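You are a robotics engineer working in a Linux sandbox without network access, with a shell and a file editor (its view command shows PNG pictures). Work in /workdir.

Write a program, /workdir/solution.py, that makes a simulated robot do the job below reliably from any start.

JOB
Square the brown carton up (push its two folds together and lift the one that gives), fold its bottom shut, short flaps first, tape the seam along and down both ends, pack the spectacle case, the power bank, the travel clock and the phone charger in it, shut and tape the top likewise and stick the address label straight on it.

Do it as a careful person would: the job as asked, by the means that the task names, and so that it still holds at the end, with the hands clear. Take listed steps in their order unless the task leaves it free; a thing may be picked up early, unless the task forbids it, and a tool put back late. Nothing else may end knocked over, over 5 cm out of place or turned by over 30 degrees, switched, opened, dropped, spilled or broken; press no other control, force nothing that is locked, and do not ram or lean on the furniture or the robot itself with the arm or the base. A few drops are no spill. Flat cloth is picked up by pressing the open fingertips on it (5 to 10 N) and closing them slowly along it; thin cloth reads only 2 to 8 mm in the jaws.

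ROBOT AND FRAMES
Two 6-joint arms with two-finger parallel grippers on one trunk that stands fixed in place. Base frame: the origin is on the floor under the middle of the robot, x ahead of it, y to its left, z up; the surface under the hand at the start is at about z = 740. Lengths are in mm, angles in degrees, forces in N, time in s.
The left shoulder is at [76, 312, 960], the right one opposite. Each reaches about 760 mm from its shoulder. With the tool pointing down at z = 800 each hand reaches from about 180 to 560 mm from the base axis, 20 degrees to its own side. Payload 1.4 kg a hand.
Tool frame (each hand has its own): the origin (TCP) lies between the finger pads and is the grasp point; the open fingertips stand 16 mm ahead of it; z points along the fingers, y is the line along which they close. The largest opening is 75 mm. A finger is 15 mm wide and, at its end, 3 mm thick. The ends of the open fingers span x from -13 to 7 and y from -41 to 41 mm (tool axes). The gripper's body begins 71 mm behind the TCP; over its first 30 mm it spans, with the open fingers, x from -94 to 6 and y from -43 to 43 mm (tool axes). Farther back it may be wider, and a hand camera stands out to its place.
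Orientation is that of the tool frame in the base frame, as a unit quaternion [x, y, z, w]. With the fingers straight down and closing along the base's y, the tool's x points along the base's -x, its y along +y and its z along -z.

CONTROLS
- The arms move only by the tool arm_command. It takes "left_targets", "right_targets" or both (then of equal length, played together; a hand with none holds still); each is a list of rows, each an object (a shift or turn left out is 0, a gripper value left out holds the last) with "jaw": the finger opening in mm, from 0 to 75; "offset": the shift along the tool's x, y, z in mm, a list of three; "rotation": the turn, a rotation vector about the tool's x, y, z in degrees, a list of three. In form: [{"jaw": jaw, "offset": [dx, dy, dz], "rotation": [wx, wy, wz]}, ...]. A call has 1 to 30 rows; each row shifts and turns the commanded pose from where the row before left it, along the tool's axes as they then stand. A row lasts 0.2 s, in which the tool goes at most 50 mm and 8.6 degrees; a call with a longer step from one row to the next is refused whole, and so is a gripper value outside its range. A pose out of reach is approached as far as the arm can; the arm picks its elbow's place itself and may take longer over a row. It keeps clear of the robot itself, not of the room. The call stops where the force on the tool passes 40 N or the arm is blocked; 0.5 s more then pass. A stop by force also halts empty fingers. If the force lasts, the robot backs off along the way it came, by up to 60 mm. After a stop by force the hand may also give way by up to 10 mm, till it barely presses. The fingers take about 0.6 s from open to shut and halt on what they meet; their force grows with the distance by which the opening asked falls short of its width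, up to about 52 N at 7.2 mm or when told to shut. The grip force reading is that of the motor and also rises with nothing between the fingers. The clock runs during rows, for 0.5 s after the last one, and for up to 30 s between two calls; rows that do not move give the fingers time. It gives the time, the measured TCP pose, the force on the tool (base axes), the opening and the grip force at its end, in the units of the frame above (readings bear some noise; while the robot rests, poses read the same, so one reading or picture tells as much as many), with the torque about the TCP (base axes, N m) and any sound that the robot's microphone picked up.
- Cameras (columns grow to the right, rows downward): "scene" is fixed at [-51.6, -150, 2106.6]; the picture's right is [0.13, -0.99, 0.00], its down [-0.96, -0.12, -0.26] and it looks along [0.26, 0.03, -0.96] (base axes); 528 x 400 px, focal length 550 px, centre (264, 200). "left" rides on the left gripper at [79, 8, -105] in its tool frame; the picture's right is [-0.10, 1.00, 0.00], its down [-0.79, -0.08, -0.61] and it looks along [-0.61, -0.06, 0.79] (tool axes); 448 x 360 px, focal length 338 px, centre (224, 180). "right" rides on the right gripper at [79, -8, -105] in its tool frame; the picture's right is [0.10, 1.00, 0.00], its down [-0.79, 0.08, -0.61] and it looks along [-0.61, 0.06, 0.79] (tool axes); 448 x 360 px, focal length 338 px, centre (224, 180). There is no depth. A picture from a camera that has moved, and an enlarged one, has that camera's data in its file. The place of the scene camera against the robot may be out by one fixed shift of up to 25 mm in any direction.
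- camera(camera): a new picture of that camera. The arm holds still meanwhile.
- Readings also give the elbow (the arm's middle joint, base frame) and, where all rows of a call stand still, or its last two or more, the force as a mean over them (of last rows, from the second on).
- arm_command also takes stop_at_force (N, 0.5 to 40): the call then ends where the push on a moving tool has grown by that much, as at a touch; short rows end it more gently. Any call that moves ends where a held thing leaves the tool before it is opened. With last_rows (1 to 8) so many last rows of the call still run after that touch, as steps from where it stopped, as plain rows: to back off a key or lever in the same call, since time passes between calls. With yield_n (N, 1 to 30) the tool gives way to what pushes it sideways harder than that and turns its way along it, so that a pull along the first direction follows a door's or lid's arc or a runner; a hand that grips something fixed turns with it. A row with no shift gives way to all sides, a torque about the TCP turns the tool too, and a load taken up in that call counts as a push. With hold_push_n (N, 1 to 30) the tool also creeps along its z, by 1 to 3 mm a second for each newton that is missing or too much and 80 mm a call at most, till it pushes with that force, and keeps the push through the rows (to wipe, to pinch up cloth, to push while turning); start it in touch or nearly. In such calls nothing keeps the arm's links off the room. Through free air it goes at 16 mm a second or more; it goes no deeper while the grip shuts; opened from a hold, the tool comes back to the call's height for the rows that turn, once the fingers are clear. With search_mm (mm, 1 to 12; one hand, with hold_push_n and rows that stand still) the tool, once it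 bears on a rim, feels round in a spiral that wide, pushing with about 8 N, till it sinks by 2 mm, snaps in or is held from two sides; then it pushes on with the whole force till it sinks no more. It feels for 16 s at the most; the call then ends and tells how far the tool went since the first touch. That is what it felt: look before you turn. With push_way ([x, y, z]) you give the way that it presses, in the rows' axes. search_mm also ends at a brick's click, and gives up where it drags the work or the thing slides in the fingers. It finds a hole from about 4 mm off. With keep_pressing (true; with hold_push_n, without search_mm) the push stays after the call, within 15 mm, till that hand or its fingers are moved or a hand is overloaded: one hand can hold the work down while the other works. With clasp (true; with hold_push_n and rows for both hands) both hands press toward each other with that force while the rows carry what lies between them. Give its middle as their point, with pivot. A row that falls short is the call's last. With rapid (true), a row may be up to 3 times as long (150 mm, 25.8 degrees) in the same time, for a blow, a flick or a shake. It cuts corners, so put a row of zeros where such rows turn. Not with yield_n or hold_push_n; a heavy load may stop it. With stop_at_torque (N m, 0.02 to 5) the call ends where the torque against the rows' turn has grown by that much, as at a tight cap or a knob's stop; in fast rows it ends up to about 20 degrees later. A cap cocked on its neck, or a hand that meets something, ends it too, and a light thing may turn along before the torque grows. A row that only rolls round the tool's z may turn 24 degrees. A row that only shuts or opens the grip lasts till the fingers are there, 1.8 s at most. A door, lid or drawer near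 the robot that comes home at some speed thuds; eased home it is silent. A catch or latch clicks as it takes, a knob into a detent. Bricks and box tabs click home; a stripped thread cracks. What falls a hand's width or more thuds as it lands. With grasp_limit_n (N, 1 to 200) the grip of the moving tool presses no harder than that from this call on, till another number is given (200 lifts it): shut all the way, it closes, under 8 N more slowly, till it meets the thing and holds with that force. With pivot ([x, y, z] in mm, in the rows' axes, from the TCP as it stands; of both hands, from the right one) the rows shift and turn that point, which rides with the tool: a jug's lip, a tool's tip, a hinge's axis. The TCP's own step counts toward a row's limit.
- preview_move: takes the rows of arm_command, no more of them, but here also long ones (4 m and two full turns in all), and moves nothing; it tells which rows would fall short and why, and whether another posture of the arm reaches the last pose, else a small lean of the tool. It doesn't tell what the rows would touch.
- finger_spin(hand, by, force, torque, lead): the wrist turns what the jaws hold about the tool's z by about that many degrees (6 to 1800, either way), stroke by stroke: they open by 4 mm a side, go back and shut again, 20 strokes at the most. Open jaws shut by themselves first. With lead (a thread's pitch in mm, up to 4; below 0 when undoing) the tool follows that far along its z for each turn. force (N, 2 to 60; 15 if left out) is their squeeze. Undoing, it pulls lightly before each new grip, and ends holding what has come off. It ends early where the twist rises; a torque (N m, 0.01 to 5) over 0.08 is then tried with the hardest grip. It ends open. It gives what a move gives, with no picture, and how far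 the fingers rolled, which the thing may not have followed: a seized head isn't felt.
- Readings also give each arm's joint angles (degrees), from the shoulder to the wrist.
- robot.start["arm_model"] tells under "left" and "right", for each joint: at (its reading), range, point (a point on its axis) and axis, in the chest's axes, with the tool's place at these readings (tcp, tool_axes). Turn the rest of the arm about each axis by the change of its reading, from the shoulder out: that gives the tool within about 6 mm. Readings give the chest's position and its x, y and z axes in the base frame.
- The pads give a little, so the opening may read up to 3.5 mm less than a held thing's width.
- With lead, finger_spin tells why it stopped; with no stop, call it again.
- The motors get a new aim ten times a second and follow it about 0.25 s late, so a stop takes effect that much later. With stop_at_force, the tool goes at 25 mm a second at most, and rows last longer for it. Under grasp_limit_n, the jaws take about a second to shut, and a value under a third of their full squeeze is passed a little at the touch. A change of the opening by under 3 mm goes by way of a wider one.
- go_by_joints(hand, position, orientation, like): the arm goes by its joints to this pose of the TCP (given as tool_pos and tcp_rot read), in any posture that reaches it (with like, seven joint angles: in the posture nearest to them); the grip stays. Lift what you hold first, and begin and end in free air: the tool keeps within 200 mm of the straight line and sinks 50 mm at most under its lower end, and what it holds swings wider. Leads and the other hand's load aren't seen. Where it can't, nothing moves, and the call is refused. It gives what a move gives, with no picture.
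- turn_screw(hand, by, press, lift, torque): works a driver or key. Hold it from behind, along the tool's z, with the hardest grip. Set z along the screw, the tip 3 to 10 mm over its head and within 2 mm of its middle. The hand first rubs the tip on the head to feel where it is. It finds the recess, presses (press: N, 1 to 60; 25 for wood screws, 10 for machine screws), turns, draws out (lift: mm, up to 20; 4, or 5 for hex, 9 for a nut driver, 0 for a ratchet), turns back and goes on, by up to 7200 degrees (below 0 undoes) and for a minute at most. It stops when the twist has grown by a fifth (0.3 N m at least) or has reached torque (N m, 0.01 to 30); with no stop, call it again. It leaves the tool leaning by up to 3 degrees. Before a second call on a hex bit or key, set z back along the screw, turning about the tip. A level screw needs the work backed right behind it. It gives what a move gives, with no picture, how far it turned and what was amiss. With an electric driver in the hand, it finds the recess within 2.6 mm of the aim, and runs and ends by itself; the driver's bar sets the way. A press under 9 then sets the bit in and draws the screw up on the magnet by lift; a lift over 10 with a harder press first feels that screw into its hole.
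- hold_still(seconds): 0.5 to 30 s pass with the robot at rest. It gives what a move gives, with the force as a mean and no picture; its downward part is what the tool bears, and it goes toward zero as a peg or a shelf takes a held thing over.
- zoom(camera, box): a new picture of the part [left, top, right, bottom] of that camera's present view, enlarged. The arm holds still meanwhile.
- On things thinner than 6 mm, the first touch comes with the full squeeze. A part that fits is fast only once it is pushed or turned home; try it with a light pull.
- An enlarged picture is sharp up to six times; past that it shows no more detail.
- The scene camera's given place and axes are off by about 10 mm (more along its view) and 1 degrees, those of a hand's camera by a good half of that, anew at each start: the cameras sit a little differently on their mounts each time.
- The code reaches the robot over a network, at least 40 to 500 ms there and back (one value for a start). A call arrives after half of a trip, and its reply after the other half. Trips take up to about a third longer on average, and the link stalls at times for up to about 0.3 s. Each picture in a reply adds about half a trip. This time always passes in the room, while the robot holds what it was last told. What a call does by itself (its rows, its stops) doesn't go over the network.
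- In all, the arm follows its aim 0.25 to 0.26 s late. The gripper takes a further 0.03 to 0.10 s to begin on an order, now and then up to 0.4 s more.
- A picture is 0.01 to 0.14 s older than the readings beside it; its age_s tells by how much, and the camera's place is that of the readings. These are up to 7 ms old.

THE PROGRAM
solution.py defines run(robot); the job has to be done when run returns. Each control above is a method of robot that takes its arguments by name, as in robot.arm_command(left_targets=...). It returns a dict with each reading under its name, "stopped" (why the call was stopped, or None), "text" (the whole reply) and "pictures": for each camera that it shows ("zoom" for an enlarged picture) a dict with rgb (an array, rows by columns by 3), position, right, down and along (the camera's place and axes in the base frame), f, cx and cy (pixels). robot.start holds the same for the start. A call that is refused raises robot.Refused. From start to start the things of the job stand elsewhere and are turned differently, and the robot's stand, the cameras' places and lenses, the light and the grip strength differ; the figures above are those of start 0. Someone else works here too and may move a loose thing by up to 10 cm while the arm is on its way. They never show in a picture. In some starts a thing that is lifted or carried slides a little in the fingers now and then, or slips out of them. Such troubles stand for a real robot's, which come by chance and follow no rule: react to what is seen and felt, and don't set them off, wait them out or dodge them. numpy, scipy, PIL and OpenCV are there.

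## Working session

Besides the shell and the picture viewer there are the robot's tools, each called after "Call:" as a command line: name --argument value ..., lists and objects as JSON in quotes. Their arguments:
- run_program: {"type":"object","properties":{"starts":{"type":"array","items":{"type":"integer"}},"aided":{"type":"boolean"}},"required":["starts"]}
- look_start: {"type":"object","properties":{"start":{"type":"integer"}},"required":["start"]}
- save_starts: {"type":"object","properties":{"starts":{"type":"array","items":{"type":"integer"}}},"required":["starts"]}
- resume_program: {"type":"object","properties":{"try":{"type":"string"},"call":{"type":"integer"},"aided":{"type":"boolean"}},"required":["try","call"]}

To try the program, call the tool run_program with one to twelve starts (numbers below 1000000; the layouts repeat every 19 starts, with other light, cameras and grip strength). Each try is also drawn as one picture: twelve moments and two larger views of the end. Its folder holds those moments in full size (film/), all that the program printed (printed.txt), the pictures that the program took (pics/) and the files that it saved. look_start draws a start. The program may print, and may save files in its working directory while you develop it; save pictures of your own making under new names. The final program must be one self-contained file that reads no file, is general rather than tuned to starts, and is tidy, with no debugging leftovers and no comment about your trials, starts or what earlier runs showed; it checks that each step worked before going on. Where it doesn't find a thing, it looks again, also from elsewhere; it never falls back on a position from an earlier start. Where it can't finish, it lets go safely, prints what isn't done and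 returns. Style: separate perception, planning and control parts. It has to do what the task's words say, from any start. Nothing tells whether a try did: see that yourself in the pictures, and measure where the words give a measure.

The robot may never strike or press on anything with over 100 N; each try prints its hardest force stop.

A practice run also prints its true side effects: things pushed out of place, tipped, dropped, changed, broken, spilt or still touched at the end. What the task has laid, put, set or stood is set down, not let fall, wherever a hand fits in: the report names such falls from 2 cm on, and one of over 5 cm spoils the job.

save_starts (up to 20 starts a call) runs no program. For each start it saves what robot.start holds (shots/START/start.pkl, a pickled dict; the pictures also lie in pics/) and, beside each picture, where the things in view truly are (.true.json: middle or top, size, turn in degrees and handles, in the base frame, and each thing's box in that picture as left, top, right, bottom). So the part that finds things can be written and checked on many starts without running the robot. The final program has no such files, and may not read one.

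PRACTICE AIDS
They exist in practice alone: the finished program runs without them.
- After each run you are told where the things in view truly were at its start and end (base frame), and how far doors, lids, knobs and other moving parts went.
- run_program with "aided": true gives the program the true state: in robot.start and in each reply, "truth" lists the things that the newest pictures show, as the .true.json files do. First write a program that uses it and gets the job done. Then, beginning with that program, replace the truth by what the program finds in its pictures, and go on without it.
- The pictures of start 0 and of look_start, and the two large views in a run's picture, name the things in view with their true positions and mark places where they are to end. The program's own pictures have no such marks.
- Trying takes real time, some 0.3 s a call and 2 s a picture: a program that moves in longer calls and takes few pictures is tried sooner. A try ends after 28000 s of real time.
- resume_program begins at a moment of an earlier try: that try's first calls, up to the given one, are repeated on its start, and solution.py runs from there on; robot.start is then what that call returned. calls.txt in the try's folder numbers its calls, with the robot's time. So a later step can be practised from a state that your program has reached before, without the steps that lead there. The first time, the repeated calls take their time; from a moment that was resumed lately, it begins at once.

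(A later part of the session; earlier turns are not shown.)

```bash
cd /workdir && wc -l src/*.py && cat src/70_job.py
```

```text
   171 src/10_geometry.py
   236 src/20_robot.py
   169 src/30_things.py
   171 src/40_views.py
   287 src/45_finding.py
   239 src/50_planning.py
   397 src/55_movements.py
   195 src/60_control.py
   343 src/65_handling.py
   629 src/70_job.py
  2837 total
# ======================================================================================================
# THE JOB
# ======================================================================================================

class Job(Worker):
    """The steps of the job."""

    def __init__(self, robot):
        super().__init__(robot)
        self.station = None         # where the carton stands while it is worked on
        self.turning_y = None       # where it has room to be turned over
        self.handing_place = None   # where the left hand lays things down for the right one
        self.gun_home = None
        self.views = []             # the pictures taken for the calibration
        self.taped = set()          # the ends of the carton that have their strip
        self.labelling = None

    def calibrate(self):
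        """Learns the arms' and the cameras' errors from pictures of the leaflet, and where that stands."""
        obstacles = self.planner.obstacles
        obstacles['unseen things'] = [Box(shift(600, 0, TABLE), vec(600, 1500, 100))]
        obstacles['leaflet'] = [Box(shift(830, -250, TABLE), vec(300, 350, 300))]
        obstacles['unseen back'] = [Box(shift(740, 0, 1000), vec(100, 1500, 900))]
        calibration, views, target = Calibration(self.hands), [], vec(600, -230, TABLE + 130)
        for _ in range(3):
            tours = [self.planner.varied_look_postures(hand, target, 11) for hand in self.hands]
            for postures in zip(*tours):
                self.travel(dict(zip(self.hands, postures)), OPEN)
                views += self.driver.views(self.hands)
            matches = matched_features(views)
            miss = calibration.fit(views, matches)
            self.leaflet = find_leaflet(feature_points(views, matches, 0.8), 3, self.rng)
            dbg('cal', len(matches[0]), '%.2f' % miss, self.leaflet.pose[:3, 3], self.leaflet.half, self.leaflet.pose[:3, 2] * 10, T('carton leaflet'))
            if self.leaflet and len(matches[0]) > 1500 and miss < 0.8:
                obstacles['leaflet'] = [self.leaflet]
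                obstacles['unseen back'] = [Box(shift(self.leaflet.pose[0, 3] + 210, 0, 1000), vec(100, 1500, 900))]
                self.views = views
                return
            target = self.leaflet.pose[:3, 3] if self.leaflet else target + (0, 200, 0)
        raise Setback('the cameras could not be calibrated')

    def leaflet_foot(self, y):
        """The x at which the leaflet meets the table."""
        normal, middle = self.leaflet.pose[:3, 2], self.leaflet.pose[:3, 3]
        return middle[0] - normal[1:] @ (vec(y, TABLE) - middle[1:]) / normal[0]

    def survey(self):
        """Finds the table's edges and all the things."""
        views = self.sweep_table()
        Calibration(self.hands).fit(self.views + views, matched_features(self.views + views))
        self.views = []
        for hand in self.hands:
            hand.table_tint = table_tint([view for view in views if view.arm is hand])
        self.table = self.planner.table = TableTop(views, self.leaflet.pose[0, 3] + 20)
        keep('survey', (views, self.leaflet))
        dbg('table', self.table.outline.min(0), self.table.outline.max(0))
        things = sorted((self.gun, self.feeder, *self.items), key=lambda thing: 'white' in thing.colours)
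        missing = [thing for thing in things if not self.spot(thing, views)]
        if missing:
            self.seek(missing)
        self.gun_home = self.gun.pose
        middle = self.leaflet.pose[1, 3]
        rough, _ = find_carton(Carton(self.leaflet_foot(middle) - 170, middle), views, roam=120)
        self.note(rough)
        self.lay_out()

    def lay_out(self):
        """Chooses the carton's station: in reach of both arms, on the table, before the leaflet, beside the feeder."""
        def clear(x, y, beyond=0):
            needed = Box(on_table(x, y), vec(WIDTH / 2 + CARD + beyond, LENGTH / 2 + CARD, TUBE))
            return all(needed.distance(box.corners()).min() > 5 for box in self.feeder.boxes())

        right_end = min(self.table.outline[:, 0, 1].min(), place(self.gun.pose, Gun.MASS_CENTRE)[1] - 140)
        self.planner.obstacles.update({'unseen things': [], 'right side': wall_at(right_end - 5)})
        x = next(x for x in range(415, 600, 5) if self.table.room([(x - WIDTH / 2, -122)]) > 22)
        x = min(x, self.leaflet_foot(-122) - WIDTH / 2 - 16)
        spots = [(max(x - away, min(x, 388)), -122 - away) for away in range(0, 200, 2)]
        self.station = *next(spot for spot in spots if clear(*spot)), 1.5
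        self.turning_y = next(y for _, y in spots if clear(self.station[0], y, beyond=40))
        x = next(x for x in range(310, 600, 5) if self.table.room([(x, 75)]) > 55)
        self.handing_place = Box(on_table(x, 75), vec(70, 55, 200))
        dbg('station', self.station, self.turning_y, x)

    def needed_slide(self):
        """How far the flat carton has to go from the robot, and can go, before it is opened."""
        reach = np.vstack(self.carton.solids())[:, 0]
        return max(min(DECK_FRONT + 48 - reach.min(), self.leaflet_foot(self.carton.y) - 14 - reach.max()), 0)

    def make_room(self):
        """Moves aside the items that lie where the hands and the carton will need to be."""
        zones = self.round_the_station()
        for slid in (0, self.needed_slide()):
            fold = on_table(self.carton.x, self.carton.y, self.carton.yaw) @ shift(slid, Squaring.FOLD)
            zones += [Box(fold @ shift(25, -80), vec(90, 230, 200)), Box(fold @ shift(0, -100), vec(135, 140, 200))]
        for item in sorted(self.items, key=lambda item: -item.pose[1, 3]):
            if min(zone.distance(item.solids()[0]).min() for zone in zones) < 0:
                self.put_aside(item, zones)

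    def round_the_station(self):
        station = on_table(*self.station)
        return [Box(station @ shift(-20, -100), vec(125, 270, 200)), Box(station @ shift(-100), vec(100, 150, 200))]

    def put_aside(self, item, zones):
        def penalty(pose):
            in_the_way = np.interp(self.handing_place.distance(item.solids(pose)[0]).min(), (-40, 15), (10, 0))
            return self.crowding(item, pose, zones) + in_the_way + norm(pose[:2, 3] - (340, 200)) / 200

        self.move_item(item, product(range(240, 560, 30), range(40, 400, 30)), penalty)

    def plan_squaring(self):
        slide = self.needed_slide()

        def paths(**settings):
            way = Squaring(self.carton, slide, **settings)
            return {self.left: [way.left(12, 40), way.left(12, 2), way.left(0, 2, -way.push(0) - 2 * UP),
                                way.left(angle=60), way.left(angle=95), way.left(150, 130, angle=95)],
                    self.right: [way.right(20, 40), way.right(20, 2), way.right(0, 8, way.push(0)),
                                 way.right(angle=60), way.right(angle=95), way.right(angle=140)]}

        settings = dict(x=(0, 12), left_tilt=(38, 8), left_late_tilt=(53, 4), left_lean=(-5, 15), right_tilt=(35, 5),
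                        right_lean=(-8, 12))
        chosen, _ = self.planner.best(paths, settings, ignore=('carton',), touching=('table',))
        dbg('squaring', slide, chosen, _)
        return Squaring(self.carton, slide, **chosen)

    def square_up(self):
        """Pushes the folds together, lifts the right one and carries it well past square, as the card springs back."""
        left, right, move = self.left, self.right, self.driver.move
        self.see_carton(self.carton)
        way = self.plan_squaring()
        height = wanted = (8, 9.3, 7, 8.5)[self.failures % 4] # of the right fingertips: they have to meet the upper card

        def tips():
            return place(inv(way.frame), [left.tip, right.tip])

        def at_fold(out, angle, force=(0, 0, 0)):
            return way.right(out, right_level + np.interp(angle, (0, 90), (height, -2)), force, angle)

        self.travel({left: way.left(12, 45), right: way.right(16, 45)}, 0)
        move({left: way.left(12, 12), right: way.right(16, 12)}, BRISK)
        move({left: way.left(12, -2, (0, 0, -3)), right: way.right(16, -2, (0, 0, -3))}, CREEP, rest=1)
        (_, stop, left_level), (_, _, right_level) = tips()
        dbg('levels', tips().ravel())
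        clear, way.left_fold = 16 + stop - way.left_fold, stop
        self.possible = [way.opened_to(corner) for corner in (2, 25, 55, 87)]
        for _ in range(5):
            move({right: [at_fold(clear, way.first_angle), at_fold(-3, way.first_angle, (0, 2, 0))]}, CREEP)
            too_high = height + right.error()[2] - wanted
            dbg('contact', tips().ravel(), height, too_high)
            if abs(too_high) < 1.2:
                break
            height -= 0.8 * too_high
        out = np.clip(stop - tips()[1, 1] - LENGTH - WIDTH * cos(way.first_angle), -4, 12)
        for angle in way.stages():
            push = way.push(angle)
            move({left: way.left(0, left_level, -push - 2 * UP, angle), right: at_fold(out, angle, push)}, rest=angle < 15)
            radius = norm((tips()[1] - tips()[0])[1:] + (LENGTH + 2, 0))
            dbg(angle, radius, tips().ravel(), tr())
            if radius > WIDTH + 12:
                move({right: at_fold(out, way.first_angle, push)})
                raise Setback('the fold did not give')
            if radius < WIDTH - 18:
                raise Setback('the fingers slid off the fold')

        def over(angle, force):
            return at_fold(out, angle, force * unit(vec(0, cos(angle), -sin(angle) - 2 * (angle > 136))))

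        self.note(way.opened_to(87))
        move({right: over(95, 4)})
        move({left: [left.here(), left.here().moved(along(way.frame, 0, 25, 50))]})
        move({left: way.left(135, 130, angle=95)}, BRISK)
        move({right: [over(angle, 4 - (angle > 136)) for angle in (105, 115, 125, 135, 141, 146)]})
        dbg('over', tips().ravel(), tr())
        self.driver.wait(16)
        move({right: [over(angle, 0) for angle in (135, 125, 105, 85)]})
        move({right: right.aim.moved(along(way.frame, 0, -50, 40))})
        self.see_carton(self.carton, loose=(10,), others=self.possible[:3])
        if self.carton.corner < 78:
            raise Setback('the carton sprang back')

    def stationed(self, carton, **otherwise):
        """The carton as it would be at its station, drawn back from there if it would touch the leaflet."""
        x, y, yaw = self.station
        placed = replace(carton, **{**dict(x=x, y=y, yaw=yaw, corner=90.0), **otherwise})
        return replace(placed, x=x + min(self.leaflet_foot(placed.y) - 10 - np.vstack(placed.solids())[:, 0].max(), 0))

    def at_station(self, slack=1.0):
        wanted = self.stationed(self.carton)
        distance, angle = apart(self.carton.pose, wanted.pose)
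        cramped = self.carton.x < min(wanted.x - 6 * slack, DECK_FRONT + 242)
        return distance < 12 * slack and angle < 2 * slack and abs(self.carton.corner - 90) < 4 and not cramped

    def set_straight(self, slack=1.0):
        """Clasps the carton and sets it down again till it stands square at its station."""
        for _ in range(3):
            if not self.at_station(slack):
                self.tumble(0)

    def tumble(self, angle=90, **outcome):
        """Turns the carton over by an angle and sets it down at its station."""
        if angle and self.carton.lying == outcome['lying']:
            return

        def way_for(yaw, **settings):
            landing = dict(outcome, y=self.turning_y, yaw=self.station[2] + yaw) if angle else {}
            return Tumble(self.carton, self.stationed(self.carton, **landing), angle, **settings)

        def paths(**settings):
            way = way_for(**settings)
            return self.both(lambda side: way.approach(side)[:2] + way.carry(side)[::2] + way.leave(side)[1:])

        def penalty(**settings):
            turning, landing = way_for(**settings).swept()
            return sum(2 * shortfall(box.distance(turning).min(), 8 + angle / 6) + shortfall(box.distance(landing).min(), 8)
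                       for box in (self.leaflet, DECK, *self.feeder.boxes()))

        settings = dict(Tumble.SETTINGS, yaw=(0, 14))
        if self.carton.lying and not angle:
            settings['middle'] = (-55, 8)       # one fingertip over the other keeps the end walls upright
        chosen, cost = self.planner.best(paths, settings, penalty, ignore=('carton',))
        dbg('tumble', chosen, cost)
        if cost > 15 and angle and not self.at_station(2):
            self.tumble(0)
            return self.tumble(angle, **outcome)
        way = way_for(**chosen)
        self.travel(self.both(lambda side: way.approach(side)[0]), way.JAW)
        self.driver.move(self.both(lambda side: way.approach(side)[1:] + way.carry(side)[:2]))
        dbg('span', norm(self.left.tip - self.right.tip), self.left.error(), self.right.error(), tr())
        if abs(norm(self.left.tip - self.right.tip) - way.SPAN) > 20:
            self.driver.move(self.both(lambda side: way.carry(side)[:1] + way.approach(side)[::-1]))
            raise Setback('the hands missed the carton')
        self.possible = [way.after, self.stationed(self.carton, y=way.after.y)]
        self.driver.move(self.both(lambda side: way.carry(side)[2:-2]), 70)
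        dbg('turned', norm(self.left.tip - self.right.tip), self.left.error(), self.right.error(), tr())
        self.driver.move(self.both(lambda side: way.carry(side)[-2:]), CREEP)
        dbg('down', norm(self.left.tip - self.right.tip), self.left.error(), self.right.error(), tr())
        self.driver.move(self.both(way.leave))
        self.see_carton(way.after, loose=(5,), others=self.possible[1:] if angle else ())
        if self.carton.lying != way.after.lying:
            self.possible = [way.after]
            raise Setback('the carton did not turn over')

    def shift_gun(self, pose_for, settings, paths_for=lambda pose: []):
        """Lifts the gun a little and lays it down at the best of the poses that some settings give."""
        def way_for(tilt, roll, last_roll, **others):
            return gun_grip(tilt, roll), gun_grip(tilt, last_roll), pose_for(**others)

        def paths(**chosen):
            grip, last_grip, pose = way_for(**chosen)
            return {self.right: [Aim(at, Gun.JAW).moved(up * UP) for at in (self.gun.pose @ grip, pose @ last_grip)
                                 for up in (0, self.HOVER)] + paths_for(pose)}

        def plan():
            chosen, _ = self.planner.best(paths, dict(tilt=(0, 15), roll=(0, 10), last_roll=(0, 6), **settings),
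                                          lambda **chosen: self.gun_crowding(way_for(**chosen)[2]),
                                          ignore=(self.gun.name,), touching=('table',), alone=True)
< truncated lines 269-348 >
...t()
        chosen, _ = self.planner.best(lambda **settings: {self.left: holding_down(self.carton, **settings)},
                                      dict(tilt=(42, 5)), ignore=('carton',), alone=True)
        dbg('hold', chosen, _)
        first, *further = holding_down(self.carton, **chosen)
        self.travel({self.left: first}, first.jaw)
        for aim in further:
            self.driver.move({self.left: aim})
            dbg('hold', self.left.error(), tr())
        if abs(self.left.error()[2]) > 12:
            raise Setback('the flaps do not lie flat')
        self.see_carton(replace(self.carton, flaps=SHUT), hands=[self.right])
        self.possible = [replace(self.carton, flaps=AJAR)]

    def roll(self, aims, speed=SLOW, laying=True):
        """Rolls the gun along a part of its way. The tape is heard to rip off the roll as it is laid, and to snap if it parts."""
        self.driver.move({self.right: aims}, speed, rest=1)
        dbg('roll', place(inv(self.carton.top), place(self.right.pose, self.right.aim.at)), self.right.error(), ''.join(s[0] for s in self.driver.sounds), tr())
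        if norm(self.right.error()) > 20:
            raise Setback('the roller left its way')
        if 'snap' in self.driver.sounds or (laying and 'rip' not in self.driver.sounds):
            raise Setback('the tape did not run on')
        if laying:
            self.driver.sounds.clear()

    def tape(self, end):
        """Lays one strip up the right wall, along the seam and down the left wall."""
        if end not in self.taped:
            self.ready_gun(tolerance=8)
            self.hold_shut()
            way = self.plan_taping()
            self.pick_up(self.right, self.gun, lambda: (way.grip,))
            far, near = way.approach()
            self.travel({self.right: far})
            self.driver.move({self.right: near})
            self.driver.settle(self.right, tolerance=1.5)
            self.lay_strip(way)
            self.taped.add(end)
            self.part_strip(way)
            self.travel({self.right: way.overhead()})
            self.set_down(self.right, self.gun, way.grip, self.gun.pose)
        self.see_carton(replace(self.carton, flaps=SHUT))
        if not self.looks_taped():
            self.taped.remove(end)
            raise Setback('the tape does not cover the seam and both ends')

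    def looks_taped(self):
        dbg('taped', '%.2f' % taped_share(self.carton_views, self.carton))
        if taped_share(self.carton_views, self.carton) > 0.8:
            return True
        top = self.carton.top
        views = self.look(self.both(lambda side: (place(top, [(x, side * LENGTH / 2, -30) for x in (-70, 0, 70)]),
                                                  place(top, (-70, 310 * side, 260)))))
        dbg('taped again', '%.2f' % taped_share(self.carton_views + views, self.carton))
        return taped_share(self.carton_views + views, self.carton) > 0.8

    def lay_strip(self, way):
        left, right, move = self.left, self.right, self.driver.move
        self.driver.sounds.clear()
        move({right: way.up_the_wall()[:3]}, rest=1)
        del self.driver.sounds[:-1]     # it does no harm if the tape parts at the first touch and takes again
        self.roll(way.up_the_wall()[3:], 1.5 * CREEP)
        self.roll(way.onto_the_top(), 1.5 * CREEP, laying=False)
        self.driver.settle(right, tolerance=3)
        self.roll(way.first_half())
        move({left: [left.here(), left.here().moved((0, 25, 35))]})
        self.stand_aside(left)
        self.roll(way.second_half())
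        way.frame = shift(z=0.7 * right.error()[2]) @ way.frame     # to the level of the top as the roller feels it
        move({right: way.off_the_top()}, CREEP, rest=1)
        dbg('edge', right.error())
        if right.error()[2] > 8:        # the roller hangs on the edge
            move({right: right.aim.moved(along(way.frame, 0, 8, 0))}, CREEP, rest=1)
        self.roll(way.off_the_top()[-1:], CREEP, laying=False)
        over, *pinning = way.pinning()
        self.travel({left: over}, 0)
        move({left: pinning})
        self.roll(way.down_the_wall()[:-1], 1.5 * CREEP)
        move({right: way.down_the_wall()[-1]}, 1.5 * CREEP, rest=1)
        dbg('end', right.error(), self.driver.sounds)

    def part_strip(self, way):
        easing, *parting = way.parting()
        with suppress(FellShort):
            self.driver.move({self.right: easing})
            self.driver.move({self.left: [self.left.here(), way.pinning()[0]]})
        self.stand_aside(self.left)
        self.driver.move({self.right: parting})
        dbg('parted', self.right.error(), self.driver.sounds)
        if 'snap' not in self.driver.sounds:
            raise Setback('the tape did not part')

    def plan_taping(self):
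        def paths(**settings):
            way = Taping(self.carton, **settings)
            self.right.load = self.gun.load(way.grip)
            over, _, pressing = way.pinning()
            return {self.left: [aside(1), aside(1), over, pressing, pressing, pressing, over],
                    self.right: [way.up_the_wall()[1], *way.off_the_top()[::3], *way.down_the_wall()[::3],
                                 *way.parting()[:1] * 2]}

        chosen, _ = self.planner.best(paths, Taping.SETTINGS, ignore=(self.gun.name,), touching=('carton', 'table'))
        dbg('taping', chosen, _)
        self.right.load = Load()
        return Taping(self.carton, **chosen)

    def hand_over(self, item, grip):
        """The left hand lays an item where the right one can take it by a grip. It clears a place if it has to."""
        def penalty(pose):
            return (self.crowding(item, pose, room=25) + self.best_side(self.right, item, pose, grip, spare_reach=10)[1]
                    + (norm(pose[:2, 3] - (320, 70)) / 60) ** 2)

        for other in self.unpacked():
            if (other is not item and self.handing_place.distance(other.solids()[0]).min() < 0
                    and penalty(on_table(*best_starts(self.BETWEEN_HANDS, penalty)[0])) > 15):
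                self.put_aside(other, self.round_the_station())
        self.move_item(item, self.BETWEEN_HANDS, penalty)

    def plan_packing(self, item):
        chosen, cost = self.planner.best(lambda yaw: {self.right: Packing(self.carton, item, yaw).way_in()},
                                         dict(yaw=(0, 2.5)), ignore=('carton', *Packing.SLOTS), alone=True)
        dbg('packing', item.name, chosen, cost)
        return Packing(self.carton, item, **chosen), cost

    def pack(self, item):
        """Sets an item down in its place in the carton."""
        if item not in self.unpacked():
            return
        right, move, bearable = self.right, self.driver.move, iter((3, 9, 15, 21))
        way, cost = self.plan_packing(item)
        if cost > 8:
            self.set_straight()
            way, _ = self.plan_packing(item)

        def plan():
            if self.best_side(right, item, item.pose, way.grip)[1] > next(bearable):
                self.hand_over(item, way.grip)
            self.stand_aside(self.left)
            return self.best_side(right, item, item.pose, way.grip)

        self.pick_up(right, item, plan)
        entry, *further = way.way_in()
        self.travel({right: entry}, rest=3)
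        self.driver.settle(right, tolerance=2)
        move({right: further}, 1.5 * SLOW)
        self.driver.settle(right, tolerance=2)
        move({right: way.aim(-5)}, 1.5 * CREEP)
        dbg('placed', right.error(), tr(item.name, 'brown carton'))
        if right.error()[2] > 16 + 8 * self.failures:
            move({right: way.way_in()[::-1]})
            raise Setback(f'the {item.name} does not go down into its place')
        right.load, item.pose = Load(), way.pose
        if self.driver.grip(right, item.width + 7) < item.width + 5.5:
            self.driver.grip(right, right.width - 1.5)      # or the fingers would wedge in the carton
        move({right: further[-1]})
        if item is self.items[0]:
            move({right: way.making_room()})
        move({right: [further[0], entry]}, BRISK)
        dbg('out', tr(item.name, 'brown carton'))
        self.note(item)
        self.see_carton(self.carton)
        self.check_packed(item)

    def check_packed(self, item):
        corners, = item.solids()
        dbg('seen', '%.2f' % seen_share(self.carton_views, corners, item.colours))
        if seen_share(self.carton_views, corners, item.colours) < 0.2:
            from_above = self.look({self.right: (corners[::5], item.pose[:3, 3] + 400 * UP)})
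            if seen_share(from_above, corners, item.colours) < 0.2:
                self.lost.append(item)
                raise Setback(f'the {item.name} is not seen in its place')

    def plan_labelling(self):
        plans = []
        for flip in (-1, 1):
            def paths(**settings):
                way = Labelling(self.feeder, flip, **settings)
                return {self.left: way.laying(self.carton) + way.leaving(self.carton)}

            def fetching(**settings):
                way = Labelling(self.feeder, flip, **settings)
                return self.planner.strain({self.left: way.to_feeder() + way.from_feeder()}, (self.feeder.name,), alone=True)

            chosen, cost = self.planner.best(paths, Labelling.SETTINGS, fetching, ignore=('carton',), alone=True)
            dbg('label', flip, chosen, cost)
            plans.append((Labelling(self.feeder, flip, **chosen), cost))
        return min(plans, key=lambda plan: plan[1])[0]

    def take_label(self):
        """Peels the label off the feeder with the left hand."""
        left, right, move = self.left, self.right, self.driver.move
        self.stand_aside(right)
        self.inspect(left, self.feeder)
        way = self.labelling = self.plan_labelling()
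        first, *further = way.to_feeder()
        self.travel({left: first}, first.jaw, rest=3)
        move({left: further})
        self.driver.settle(left)
        self.driver.grip(left, 0)
        move({left: way.from_feeder()})
        dbg('taken', tr('address label'))
        left.load, held = way.load(), way.in_fingers(left.pose)
        views = self.look({right: (held, held.mean(axis=0) + (30, -200, 220))})
        dbg('held', '%.2f' % seen_share(views, held, self.feeder.colours))
        keep('label', (views, held))
        if seen_share(views, held, self.feeder.colours) < 0.15 and self.spot(self.feeder, views, near=50):
            left.load = Load()
            raise Setback('the label did not come off the feeder')

    def lay_label(self):
        """The left hand lays the label on the top, and the right one pins its far end while the left lets go."""
        left, right, move, way = self.left, self.right, self.driver.move, self.labelling
        if not left.load:
            return
        self.stand_aside(right)
        first, *further = way.laying(self.carton)
        self.travel({left: first}, rest=3)
        self.driver.settle(left)
        move({left: further}, CREEP)
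        left.load = Load()
        dbg('laid', left.error(), tr('address label', 'brown carton'))
        over, near, pressing = self.plan_pressing(way.target(self.carton), 38)
        self.travel({right: over}, 0)
        move({right: [near, pressing]})
        self.driver.grip(left, 10)
        move({left: way.leaving(self.carton)}, CREEP)
        dbg('left', left.error(), tr('address label', 'brown carton'))
        self.stand_aside(left)
        move({right: [near, over]})
        self.press_along(way.target(self.carton), (0, -38))

    def plan_pressing(self, label_pose, x):
        chosen, _ = self.planner.best(lambda **settings: {self.right: pressing_on(label_pose, x, **settings)},
                                      dict(tilt=(25, 10), lean=(-10, 15)), touching=('carton',))
        dbg('press', chosen, _)
        return pressing_on(label_pose, x, **chosen)

    def press_along(self, label_pose, places):
        for x in places:
            over, near, pressing = self.plan_pressing(label_pose, x)
            self.travel({self.right: over}, 0)
            self.driver.move({self.right: [near, pressing]}, rest=2)
            self.driver.move({self.right: [near, over]})
        dbg('pressed', tr('address label', 'brown carton'))

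    def check_label(self):
        self.see_carton(self.carton)
        label = Feeder.label_at(self.carton.top[2, 3] - TABLE)
        label.pose = self.labelling.target(self.carton) @ shift(z=-label.high[2])
        pose, quality = find_thing(label, self.carton_views, where=lambda spot: norm(spot - label.pose[:2, 3]) < 60)
        dbg('label', '%.2f' % quality, pose is not None and (place(inv(self.carton.top), pose[:3, 3]), heading(inv(label.pose) @ pose)))
        if quality < 0.45:
            raise Setback('the label is not seen on the carton')
        if abs(wrap(heading(inv(label.pose) @ pose), 180)) > 10:
            raise Setback('the label is askew')

    def steps(self):
        def shutting(end):
            return [(f'folding the short {end} flaps', lambda: self.fold(ShortFolding)),
                    (f'folding the long {end} flaps', lambda: self.fold(LongFolding)),
                    (f'taping the {end}', lambda: self.tape(end))]

        return [('calibrating', self.calibrate), ('finding the things', self.survey), ('making room', self.make_room),
                ('laying the tape gun ready', self.ready_gun), ('squaring the carton up', self.square_up),
                ('standing it up', lambda: self.tumble(lying=False)), *shutting('bottom'),
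                ('laying the carton down', lambda: self.tumble(lying=True, other_end_shut=True, flaps=UPRIGHT)),
                ('standing it on its bottom', lambda: self.tumble(lying=False)),
                *[(f'packing the {item.name}', lambda item=item: self.pack(item)) for item in self.items],
                *shutting('top'), ('taking the label', self.take_label), ('sticking the label on', self.lay_label),
                ('laying the tape gun back', self.return_gun), ('checking the label', self.check_label),
                ('taking the hands clear', lambda: self.stand_aside(*self.hands))]

    def give_up(self):
        """Lets go safely and leaves the place as tidy as it can."""
        with suppress(Exception):
            self.recover()
        if self.gun_home is not None and not self.right.load:
            with suppress(Exception):
                self.return_gun()
        with suppress(Exception):
            self.stand_aside(*self.hands)


def run(robot):
    job = Job(robot)
    steps = job.steps()
    for number, (_, step) in enumerate(steps):
        try:
            job.attempt(step)
        except Setback as setback:
            job.give_up()
            print(f'Stopped, as {setback}. Not done: ' + ', '.join(name for name, _ in steps[number:]) + '.')
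            return
    print('The carton is packed, taped and labelled.')
```

```bash
cd /workdir && cat src/65_handling.py
```

```text
def best_starts(spots, penalty):
    """The two places (x, y, yaw) at some spots for which a penalty is least."""
    return sorted([(*spot, yaw) for spot in spots for yaw in (0, -45, -90, 45)],
                  key=lambda start: penalty(on_table(*start)))[:2]


class Worker:
    """Joins perception, planning and the driver into the acts that the steps of the job are made of."""

    HOVER = 70.0
    SWEEP = ((290, 280, -150), (580, 230, -100), (580, 0, -330), (480, 120, -560), (420, 340, -740),
             (290, 0, -550), (240, 130, -350))      # spots to look at: x, then y for each hand
    BETWEEN_HANDS = list(product(range(240, 480, 30), range(10, 170, 30)))      # spots that both hands can reach

    def __init__(self, robot):
        self.rng = np.random.default_rng(0)
        self.driver = Driver(robot)
        self.hands = self.left, self.right = self.driver.hands
        self.planner = Planner(self.hands, self.rng)
        self.table = self.carton = self.leaflet = None
        self.items, self.gun, self.feeder = goods(), Gun(), Feeder()
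        self.carton_views = []      # the pictures in which the carton was last found
        self.possible = []          # other states that the carton may be in if the present step fails
        self.lost = []              # things that have to be looked for
        self.failures = 0           # how often the present step has failed

    def note(self, thing):
        """Tells the planner where a thing or the carton now is."""
        if isinstance(thing, Carton):
            self.carton = thing
        self.planner.obstacles[thing.name] = thing.boxes()

    def unpacked(self):
        return [item for item in self.items
                if (np.abs(place(inv(self.carton.pose), item.pose[:3, 3])) > (WIDTH / 2, LENGTH / 2, LONG_WALL)).any()]

    def both(self, aims_for):
        return {hand: aims_for(hand.side) for hand in self.hands}

    def travel(self, goals, jaw=None, rest=0):
        """Takes one hand or both through free air to postures or aims, by another way if the robot refuses one."""
        goals = {hand: hand.solve(goal.pose) if isinstance(goal, Aim) else goal for hand, goal in goals.items()}
        for _ in range(2):
            with suppress(FellShort):
                return self.swing_to(goals, jaw, rest)
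            for hand in goals:
                self.edge_away(hand, 30)
        self.swing_to(goals, jaw, rest)

    def swing_to(self, goals, jaw, rest):
        speed = BRISK if any(hand.load for hand in goals) else FAST
        widest = max([hand.width for hand in goals] + [jaw or 0])
        for hand in goals:
            if not hand.in_step and self.planner.gap(hand, hand.joints) > 15:
                self.driver.get_in_step(hand)
            if jaw is not None and jaw < widest - 5 and self.planner.room_gap(hand, goals[hand], widest) < 15:
                self.driver.play({one: [replace(one.aim, jaw=jaw)] for one in goals}, rest=1)
                widest = jaw
        if len(goals) == 2 and self.planner.free_together(goals, widest):
            self.driver.swing({hand: [goal] for hand, goal in goals.items()}, jaw, speed, rest)
            return
        for hand in sorted(goals, key=lambda hand: -self.planner.arm_gap(hand, goals[hand])):
            self.driver.swing({hand: self.planner.route(hand, goals[hand], widest)}, jaw, speed, rest)

    def stand_aside(self, *hands):
        self.travel({hand: aside(hand.side) for hand in hands})

    def look(self, sights):
        """Takes a picture with each hand named, given (points to see, eye point) for it."""
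        border = np.clip(np.mean([eye[1] for _, eye in sights.values()]), -215, 215) if len(sights) == 2 else None
        self.travel({hand: self.planner.look_posture(hand, targets, vec(*eye), border)
                     for hand, (targets, eye) in sights.items()}, OPEN)
        return self.driver.views(sights)

    def sweep_table(self, scatter=0.0):
        views = []
        for x, *ys in self.SWEEP:
            views += self.look({hand: (vec(x, y, TABLE) + np.outer((-70, 0, 70), (0, 1, 0)),
                                       vec(140 + 0.35 * x, max(0.7 * y + 90 * hand.side, -540), 1140)
                                       + scatter * self.rng.normal(size=3)) for hand, y in zip(self.hands, ys)})
        return views

    def spot(self, thing, views, near=None, doubt=30):
        """Looks for a thing in some views and notes it if it is there."""
        def likely(spot):
            return (self.table.may_hold(spot) and min(reach_to(side, spot) for side in thing.SIDES) < 760
                    and (near is None or norm(spot - thing.solids()[0].mean(axis=0)[:2]) < near))

        others = [other for other in (self.feeder, *self.items) if other is not thing and other.pose is not None]
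        behind = [self.leaflet.corners()] * ('red' not in thing.colours)
        if 'white' in thing.colours:
            behind += [box.corners() for other in others for box in other.boxes()]
        pose, quality = find_thing(thing, views, behind, likely, doubt)
        dbg('spot', thing.name, round(quality, 2), vs_truth(thing, pose))
        keep('spot', (thing, views[:2], behind, pose))
        if quality < 0.45:
            return False
        thing.pose = pose
        self.note(thing)
        return True

    def seek(self, things):
        """Looks over the whole table for things, again from elsewhere for those that it misses."""
        for scatter in (0, 40, 70):
            views = self.sweep_table(scatter)
            things = [thing for thing in things if not self.spot(thing, views)]
            if not things:
                return
        raise Setback('not found: ' + ', '.join(thing.name for thing in things))

    def inspect(self, hand, thing):
        """Has a close look at a thing, and looks round for it if it is no longer there."""
        middle = np.vstack(thing.solids()).mean(axis=0)
        towards = -radial(hand.side, middle)
        for height, scatter in ((290, 0), (400, 0), (380, 70), (380, 70)):
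            targets = np.vstack(thing.solids())[::5] + scatter * self.rng.normal(size=3) * (1, 1, 0)
            if self.spot(thing, self.look({hand: (targets, middle + 80 * towards + height * UP)}), near=200):
                return
        self.seek([thing])

    def see_carton(self, expected, loose=(), hands=None, others=()):
        """Finds the carton about as it is expected, or in one of some other states. Looks from further places
        if it matches badly."""
        self.note(expected)
        self.planner.obstacles['carton'] += [box for other in others for box in other.boxes()]
        frame, self.carton_views = on_table(expected.x, expected.y, expected.yaw), []
        corners = np.vstack([box.corners() for box in self.planner.obstacles['carton']])
        for scatter, enough in ((0, 0.86), (50, 0.8), (70, 0.72)):
            sights = {hand: (corners[hand.side * (corners[:, 1] - expected.y) > -150],
                             place(frame, (-150, 260 * hand.side, 380 + 0.45 * np.ptp(corners[:, 2])))
                             + scatter * self.rng.normal(size=3))
                      for hand in hands or self.hands if not hand.load}
            self.carton_views += self.look(sights)
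            matches = [find_carton(state, self.carton_views, loose, 60 + scatter) for state in (expected, *others)]
            found, quality = max(matches, key=lambda match: match[1] + 0.015 * (match is matches[0]))
            dbg('carton', '%.2f' % quality, carton_vs_truth(found))
            keep('carton', (expected, self.carton_views, loose, found))
            if quality > enough:
                self.note(found)
                self.possible = []
                return
        raise Setback('the carton is not as it should be')

    def displaced(self, hand, thing, grip, doubt=30):
        """How far, and by what angle, a look from where the hand is finds a grip on a thing to have moved."""
        before = thing.pose
        if not self.spot(thing, self.driver.views([hand], swung=doubt > 1), 130, doubt):
            return vec(np.inf, np.inf)
        turned = heading(inv(before) @ thing.pose)
        thing.pose = thing.pose @ rz(wrap(turned, thing.symmetry) - turned)
        return vec(*apart(before @ grip, thing.pose @ grip))

    def hover(self, hand, thing, grip, sure):
        """Brings the open hand over its grip on a thing; tells whether the thing is still there."""
        self.travel({hand: Aim(thing.pose @ grip).moved(self.HOVER * UP)}, OPEN)
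        return sure or (self.displaced(hand, thing, grip) < (15, 12)).all()

    def grasp(self, hand, thing, grip, sure):
        """From over the grip, goes down and shuts the fingers on a thing; tells whether they have it as planned."""
        aim = Aim(thing.pose @ grip, thing.jaw, at=(0, 0, 0))
        self.driver.move({hand: aim.moved(38 * UP)}, BRISK)
        self.driver.settle(hand, tolerance=2)
        self.driver.move({hand: aim})
        if hand.error()[2] < 9:
            self.driver.settle(hand, tolerance=2)
            dbg('grasp', hand.error())
            if ((sure or (self.displaced(hand, thing, grip, doubt=1) < 20).all())
                    and abs(self.driver.grip(hand, 0) + 1.5 - thing.width) < 4.5):
                return True
        self.let_go(hand, thing.jaw)
        thing.pose = aim.pose @ inv(grip)
        return False

    def let_go(self, hand, jaw):
        hand.load = Load()
        self.driver.move({hand: hand.here()})
        self.driver.grip(hand, jaw)
        self.driver.move({hand: hand.aim.moved(self.HOVER * UP)}, BRISK)

    def lift(self, hand, thing, grip):
        self.planner.obstacles.pop(thing.name, None)
        hand.load = thing.load(grip)
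        self.driver.move({hand: hand.aim.moved(self.HOVER * UP)}, BRISK)

    def set_down(self, hand, thing, grip, pose):
        """Carries a held thing to a pose on the table, or as near as the arm reaches, and lets go of it there."""
        pose = max((shift(*by * radial(hand.side, pose[:, 3])) @ pose for by in (0, -6, -12, -24)),
                   key=lambda pose: min(hand.margin(hand.solve(shift(z=self.HOVER) @ pose @ grip)), 0))
        aim = Aim(pose @ grip, at=(0, 0, 0))
        self.travel({hand: aim.moved(self.HOVER * UP)})
        self.driver.move({hand: aim.moved(18 * UP)}, BRISK)
        if norm(hand.error()) > 16:     # it has turned in the fingers and touches early; a lighter grip lets it turn back
            self.driver.grip(hand, thing.width - 2)
        self.driver.move({hand: aim.moved(-6 * UP)}, 1.5 * CREEP)
        dbg('set down', hand.error(), hand.width)
        if hand.error()[2] > 22 and thing in self.items and apart(pose, thing.pose)[0] > 30:
            self.driver.move({hand: aim.moved(self.HOVER * UP)}, BRISK)
            self.lost += [other for other in self.unpacked() if other is not thing]
            raise Setback(f'something lies where the {thing.name} is to go')
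        self.let_go(hand, thing.jaw)
        thing.pose = pose
        self.note(thing)

    def crowding(self, thing, pose, zones=(), room=35):
        """A cost for laying a thing at a pose: near the table's edge, in a zone to keep free or close to others."""
        corners = np.vstack([box.corners()[::2] for box in thing.boxes(pose)])
        points = (corners[:, None] + corners).reshape(-1, 3) / 2 + 10 * UP
        others = [box for other in (self.feeder, self.gun, self.carton, *self.items) if other is not thing
                  for box in self.planner.obstacles.get(other.name, ())] + [self.leaflet]
        inside = self.table.room([pose[:, 3]])
        return (shortfall(min(box.distance(points).min() for box in others), room)
                + sum(shortfall(zone.distance(points).min(), 12) for zone in zones)
                + shortfall(self.table.room(corners), -12) + shortfall(inside, 38) + max(70 - inside, 0) / 15)

    def best_side(self, hand, item, pose, grip, spare_reach=0):
        """Of the grips that are alike by an item's symmetry, the easiest with the item at a pose, and its cost."""
        grips = [rz(angle) @ grip for angle in range(0, 360, item.symmetry)]
        farthest = self.HOVER * UP + spare_reach * radial(hand.side, pose[:, 3])
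        costs = [self.planner.strain({hand: [Aim(pose @ one, item.jaw).moved(by) for by in (0 * UP, farthest)]},
                                     (item.name,), ('table',), alone=True)
                 if abs(hand.solve(pose @ one)[5]) < 140 else np.inf for one in grips]
        return grips[np.argmin(costs)], min(costs)

    def push_out(self, hand, item):
        """Pushes an item away from the robot's deck or the feeder, beside which the open hand has no room."""
        def penalty(heading, **_):
            pose = shift(*along(rz(heading), 60)) @ item.pose
            return self.crowding(item, pose, room=10) + shortfall(self.elbow_room(item, pose), 65) / 4

        plans = [self.planner.best(lambda **settings: {hand: pushing_out(item, **settings)},
                                   dict(heading=(heading, 20), lean=(22, 8), tilt=(0, 20), turned=(turned, 8)),
                                   penalty, touching=('table',), ignore=(item.name,), alone=True)
                 for heading in sorted(range(0, 360, 45), key=penalty)[:2] for turned in (90, -90)]
        dbg('push out', *[part for plan in plans for part in plan])
        over, *further = pushing_out(item, **min(plans, key=lambda plan: plan[1])[0])
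        self.travel({hand: over}, 0, rest=3)
        self.driver.settle(hand, tolerance=2)
        self.driver.move({hand: further})
        self.inspect(hand, item)

    def elbow_room(self, item, pose):
        """How far an item at a pose is from what overhangs the table: the robot's deck and the label."""
        over = item.solids(pose)[0] * (1, 1, 0) + (TABLE + Feeder.LABEL[2]) * UP
        return min(box.distance(over).min() for box in (DECK, *self.feeder.boxes()))

    def plan_shift(self, hand, item, starts, penalty, pushes=2):
        """The grip and the pose for moving an item to about one of some places (x, y, yaw)."""
        plans = []
        for quarters, (x, y, yaw) in product(range(0, 4, item.symmetry // 90), starts):
            def paths(x, y, yaw, tilt, roll):
                grip = item_grip(item, quarters, tilt, roll)
                return {hand: [Aim(pose @ grip, item.jaw).moved(up * UP) for up in (0, self.HOVER)
                               for pose in (item.pose, on_table(x, y, yaw - 90 * quarters))]}

            if abs(hand.solve(item.pose @ item_grip(item, quarters))[5]) < 120 - 30 * (item.symmetry == 90):
                settings = dict(x=(x, 30), y=(y, 30), yaw=(yaw, 40), tilt=(0, 18), roll=(0, 6))
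                chosen, cost = self.planner.best(
                    paths, settings, lambda x, y, yaw, **_: penalty(on_table(x, y, yaw)),
                    ignore=(item.name,), touching=('table',), alone=True)
                plans.append((item_grip(item, quarters, chosen['tilt'], chosen['roll']),
                              on_table(chosen['x'], chosen['y'], chosen['yaw'] - 90 * quarters), cost))
        dbg('shift plan', item.name, np.array([plan[2] for plan in plans]))
        grip, pose, cost = min(plans, key=lambda plan: plan[2])
        if cost - penalty(pose) > 9 and pushes and self.elbow_room(item, item.pose) < 50:
            self.push_out(hand, item)
            return self.plan_shift(hand, item, starts, penalty, pushes - 1)
        if cost > 120 * (1 + self.failures):
            raise Setback(f'the {item.name} is out of the {hand.name} arm\'s reach')
        return grip, pose

    def carry(self, hand, item, spots, penalty):
        """Takes an item to near that one of some spots at which a penalty is least."""
        self.stand_aside(self.planner.other(hand))
        starts = best_starts(spots, penalty)
        self.set_down(hand, item, *self.pick_up(hand, item, lambda: self.plan_shift(hand, item, starts, penalty)))

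    def move_item(self, item, spots, penalty):
        """The left hand moves an item. The right one brings it first if it lies too far over on its side."""
        from_left, from_right = (reach_to(hand.side, item.pose[:, 3]) for hand in self.hands)
        if from_left > max(from_right, 595):
            self.carry(self.right, item, self.BETWEEN_HANDS,
                       lambda pose: self.crowding(item, pose, room=25) + (norm(pose[:2, 3] - (340, 70)) / 60) ** 2)
        self.carry(self.left, item, spots, penalty)

    def pick_up(self, hand, thing, plan):
        """Lifts a thing by the grip that `plan` gives first; plans anew if the thing is found to have moved."""
        sure = False    # that the thing has not moved, and only looked so from close by, in the hand's shadow
        for _ in range(4):
            grip, *further = plan()
            before = thing.pose
            if self.hover(hand, thing, grip, sure) and self.grasp(hand, thing, grip, sure):
                self.lift(hand, thing, grip)
                return (grip, *further)
            if sure and thing.size[0] < 1.3 * thing.size[1]:
                thing.pose = thing.pose @ rz(90)    # its length may have been taken for its width
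            self.inspect(hand, thing)
            sure = not sure and apart(before, thing.pose)[0] < 9
        raise Setback(f'the {thing.name} could not be gripped')

    def withdraw(self):
        """Takes the force off both hands and draws them away from what they are close to."""
        with suppress(Setback):
            self.driver.move({hand: hand.here() for hand in self.hands}, BRISK)
        for hand in 3 * self.hands:
            self.edge_away(hand)

    def edge_away(self, hand, gap=18):
        if self.planner.gap(hand, hand.joints) < gap:
            with suppress(FellShort):
                self.driver.move({hand: hand.here().moved(self.planner.way_out(hand))})

    def recover(self):
        """Frees the hands, lays back what they hold and finds out anew how things stand."""
        for hand in self.hands:
            if hand.load.thing and self.driver.grip(hand, 0) < 8:
                thing, held = hand.load.thing, hand.pose @ inv(hand.load.grip)
                hand.load, thing.pose = Load(), on_table(*held[:2, 3], heading(held))
                self.lost.append(thing)
        self.withdraw()
        for hand in self.hands:
            if hand.load.thing:
                self.stand_aside(self.planner.other(hand))
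                self.set_down(hand, hand.load.thing, hand.load.grip, hand.load.thing.pose)
        if self.carton:
            self.see_carton(self.carton, loose=(8,), others=self.possible)
        while self.lost:
            self.inspect(self.hands[bool(self.lost[0].pose[1, 3] < 0)], self.lost[0])
            self.lost.pop(0)

    def attempt(self, step, tries=6):
        """Does a step. After a setback it puts things in order and tries again."""
        for self.failures in range(tries):
            try:
                if self.failures:
                    self.recover()
                return step()
            except Exception as setback:    # also a refused call, or a picture that makes no sense
                dbg('SETBACK', setback, '|', *[f'{f.name}:{f.lineno}' for f in traceback.extract_tb(setback.__traceback__)[1:5]], echo=True)
                reason = str(setback)
                print(f'Setback: {reason}')
        raise Setback(reason)
```

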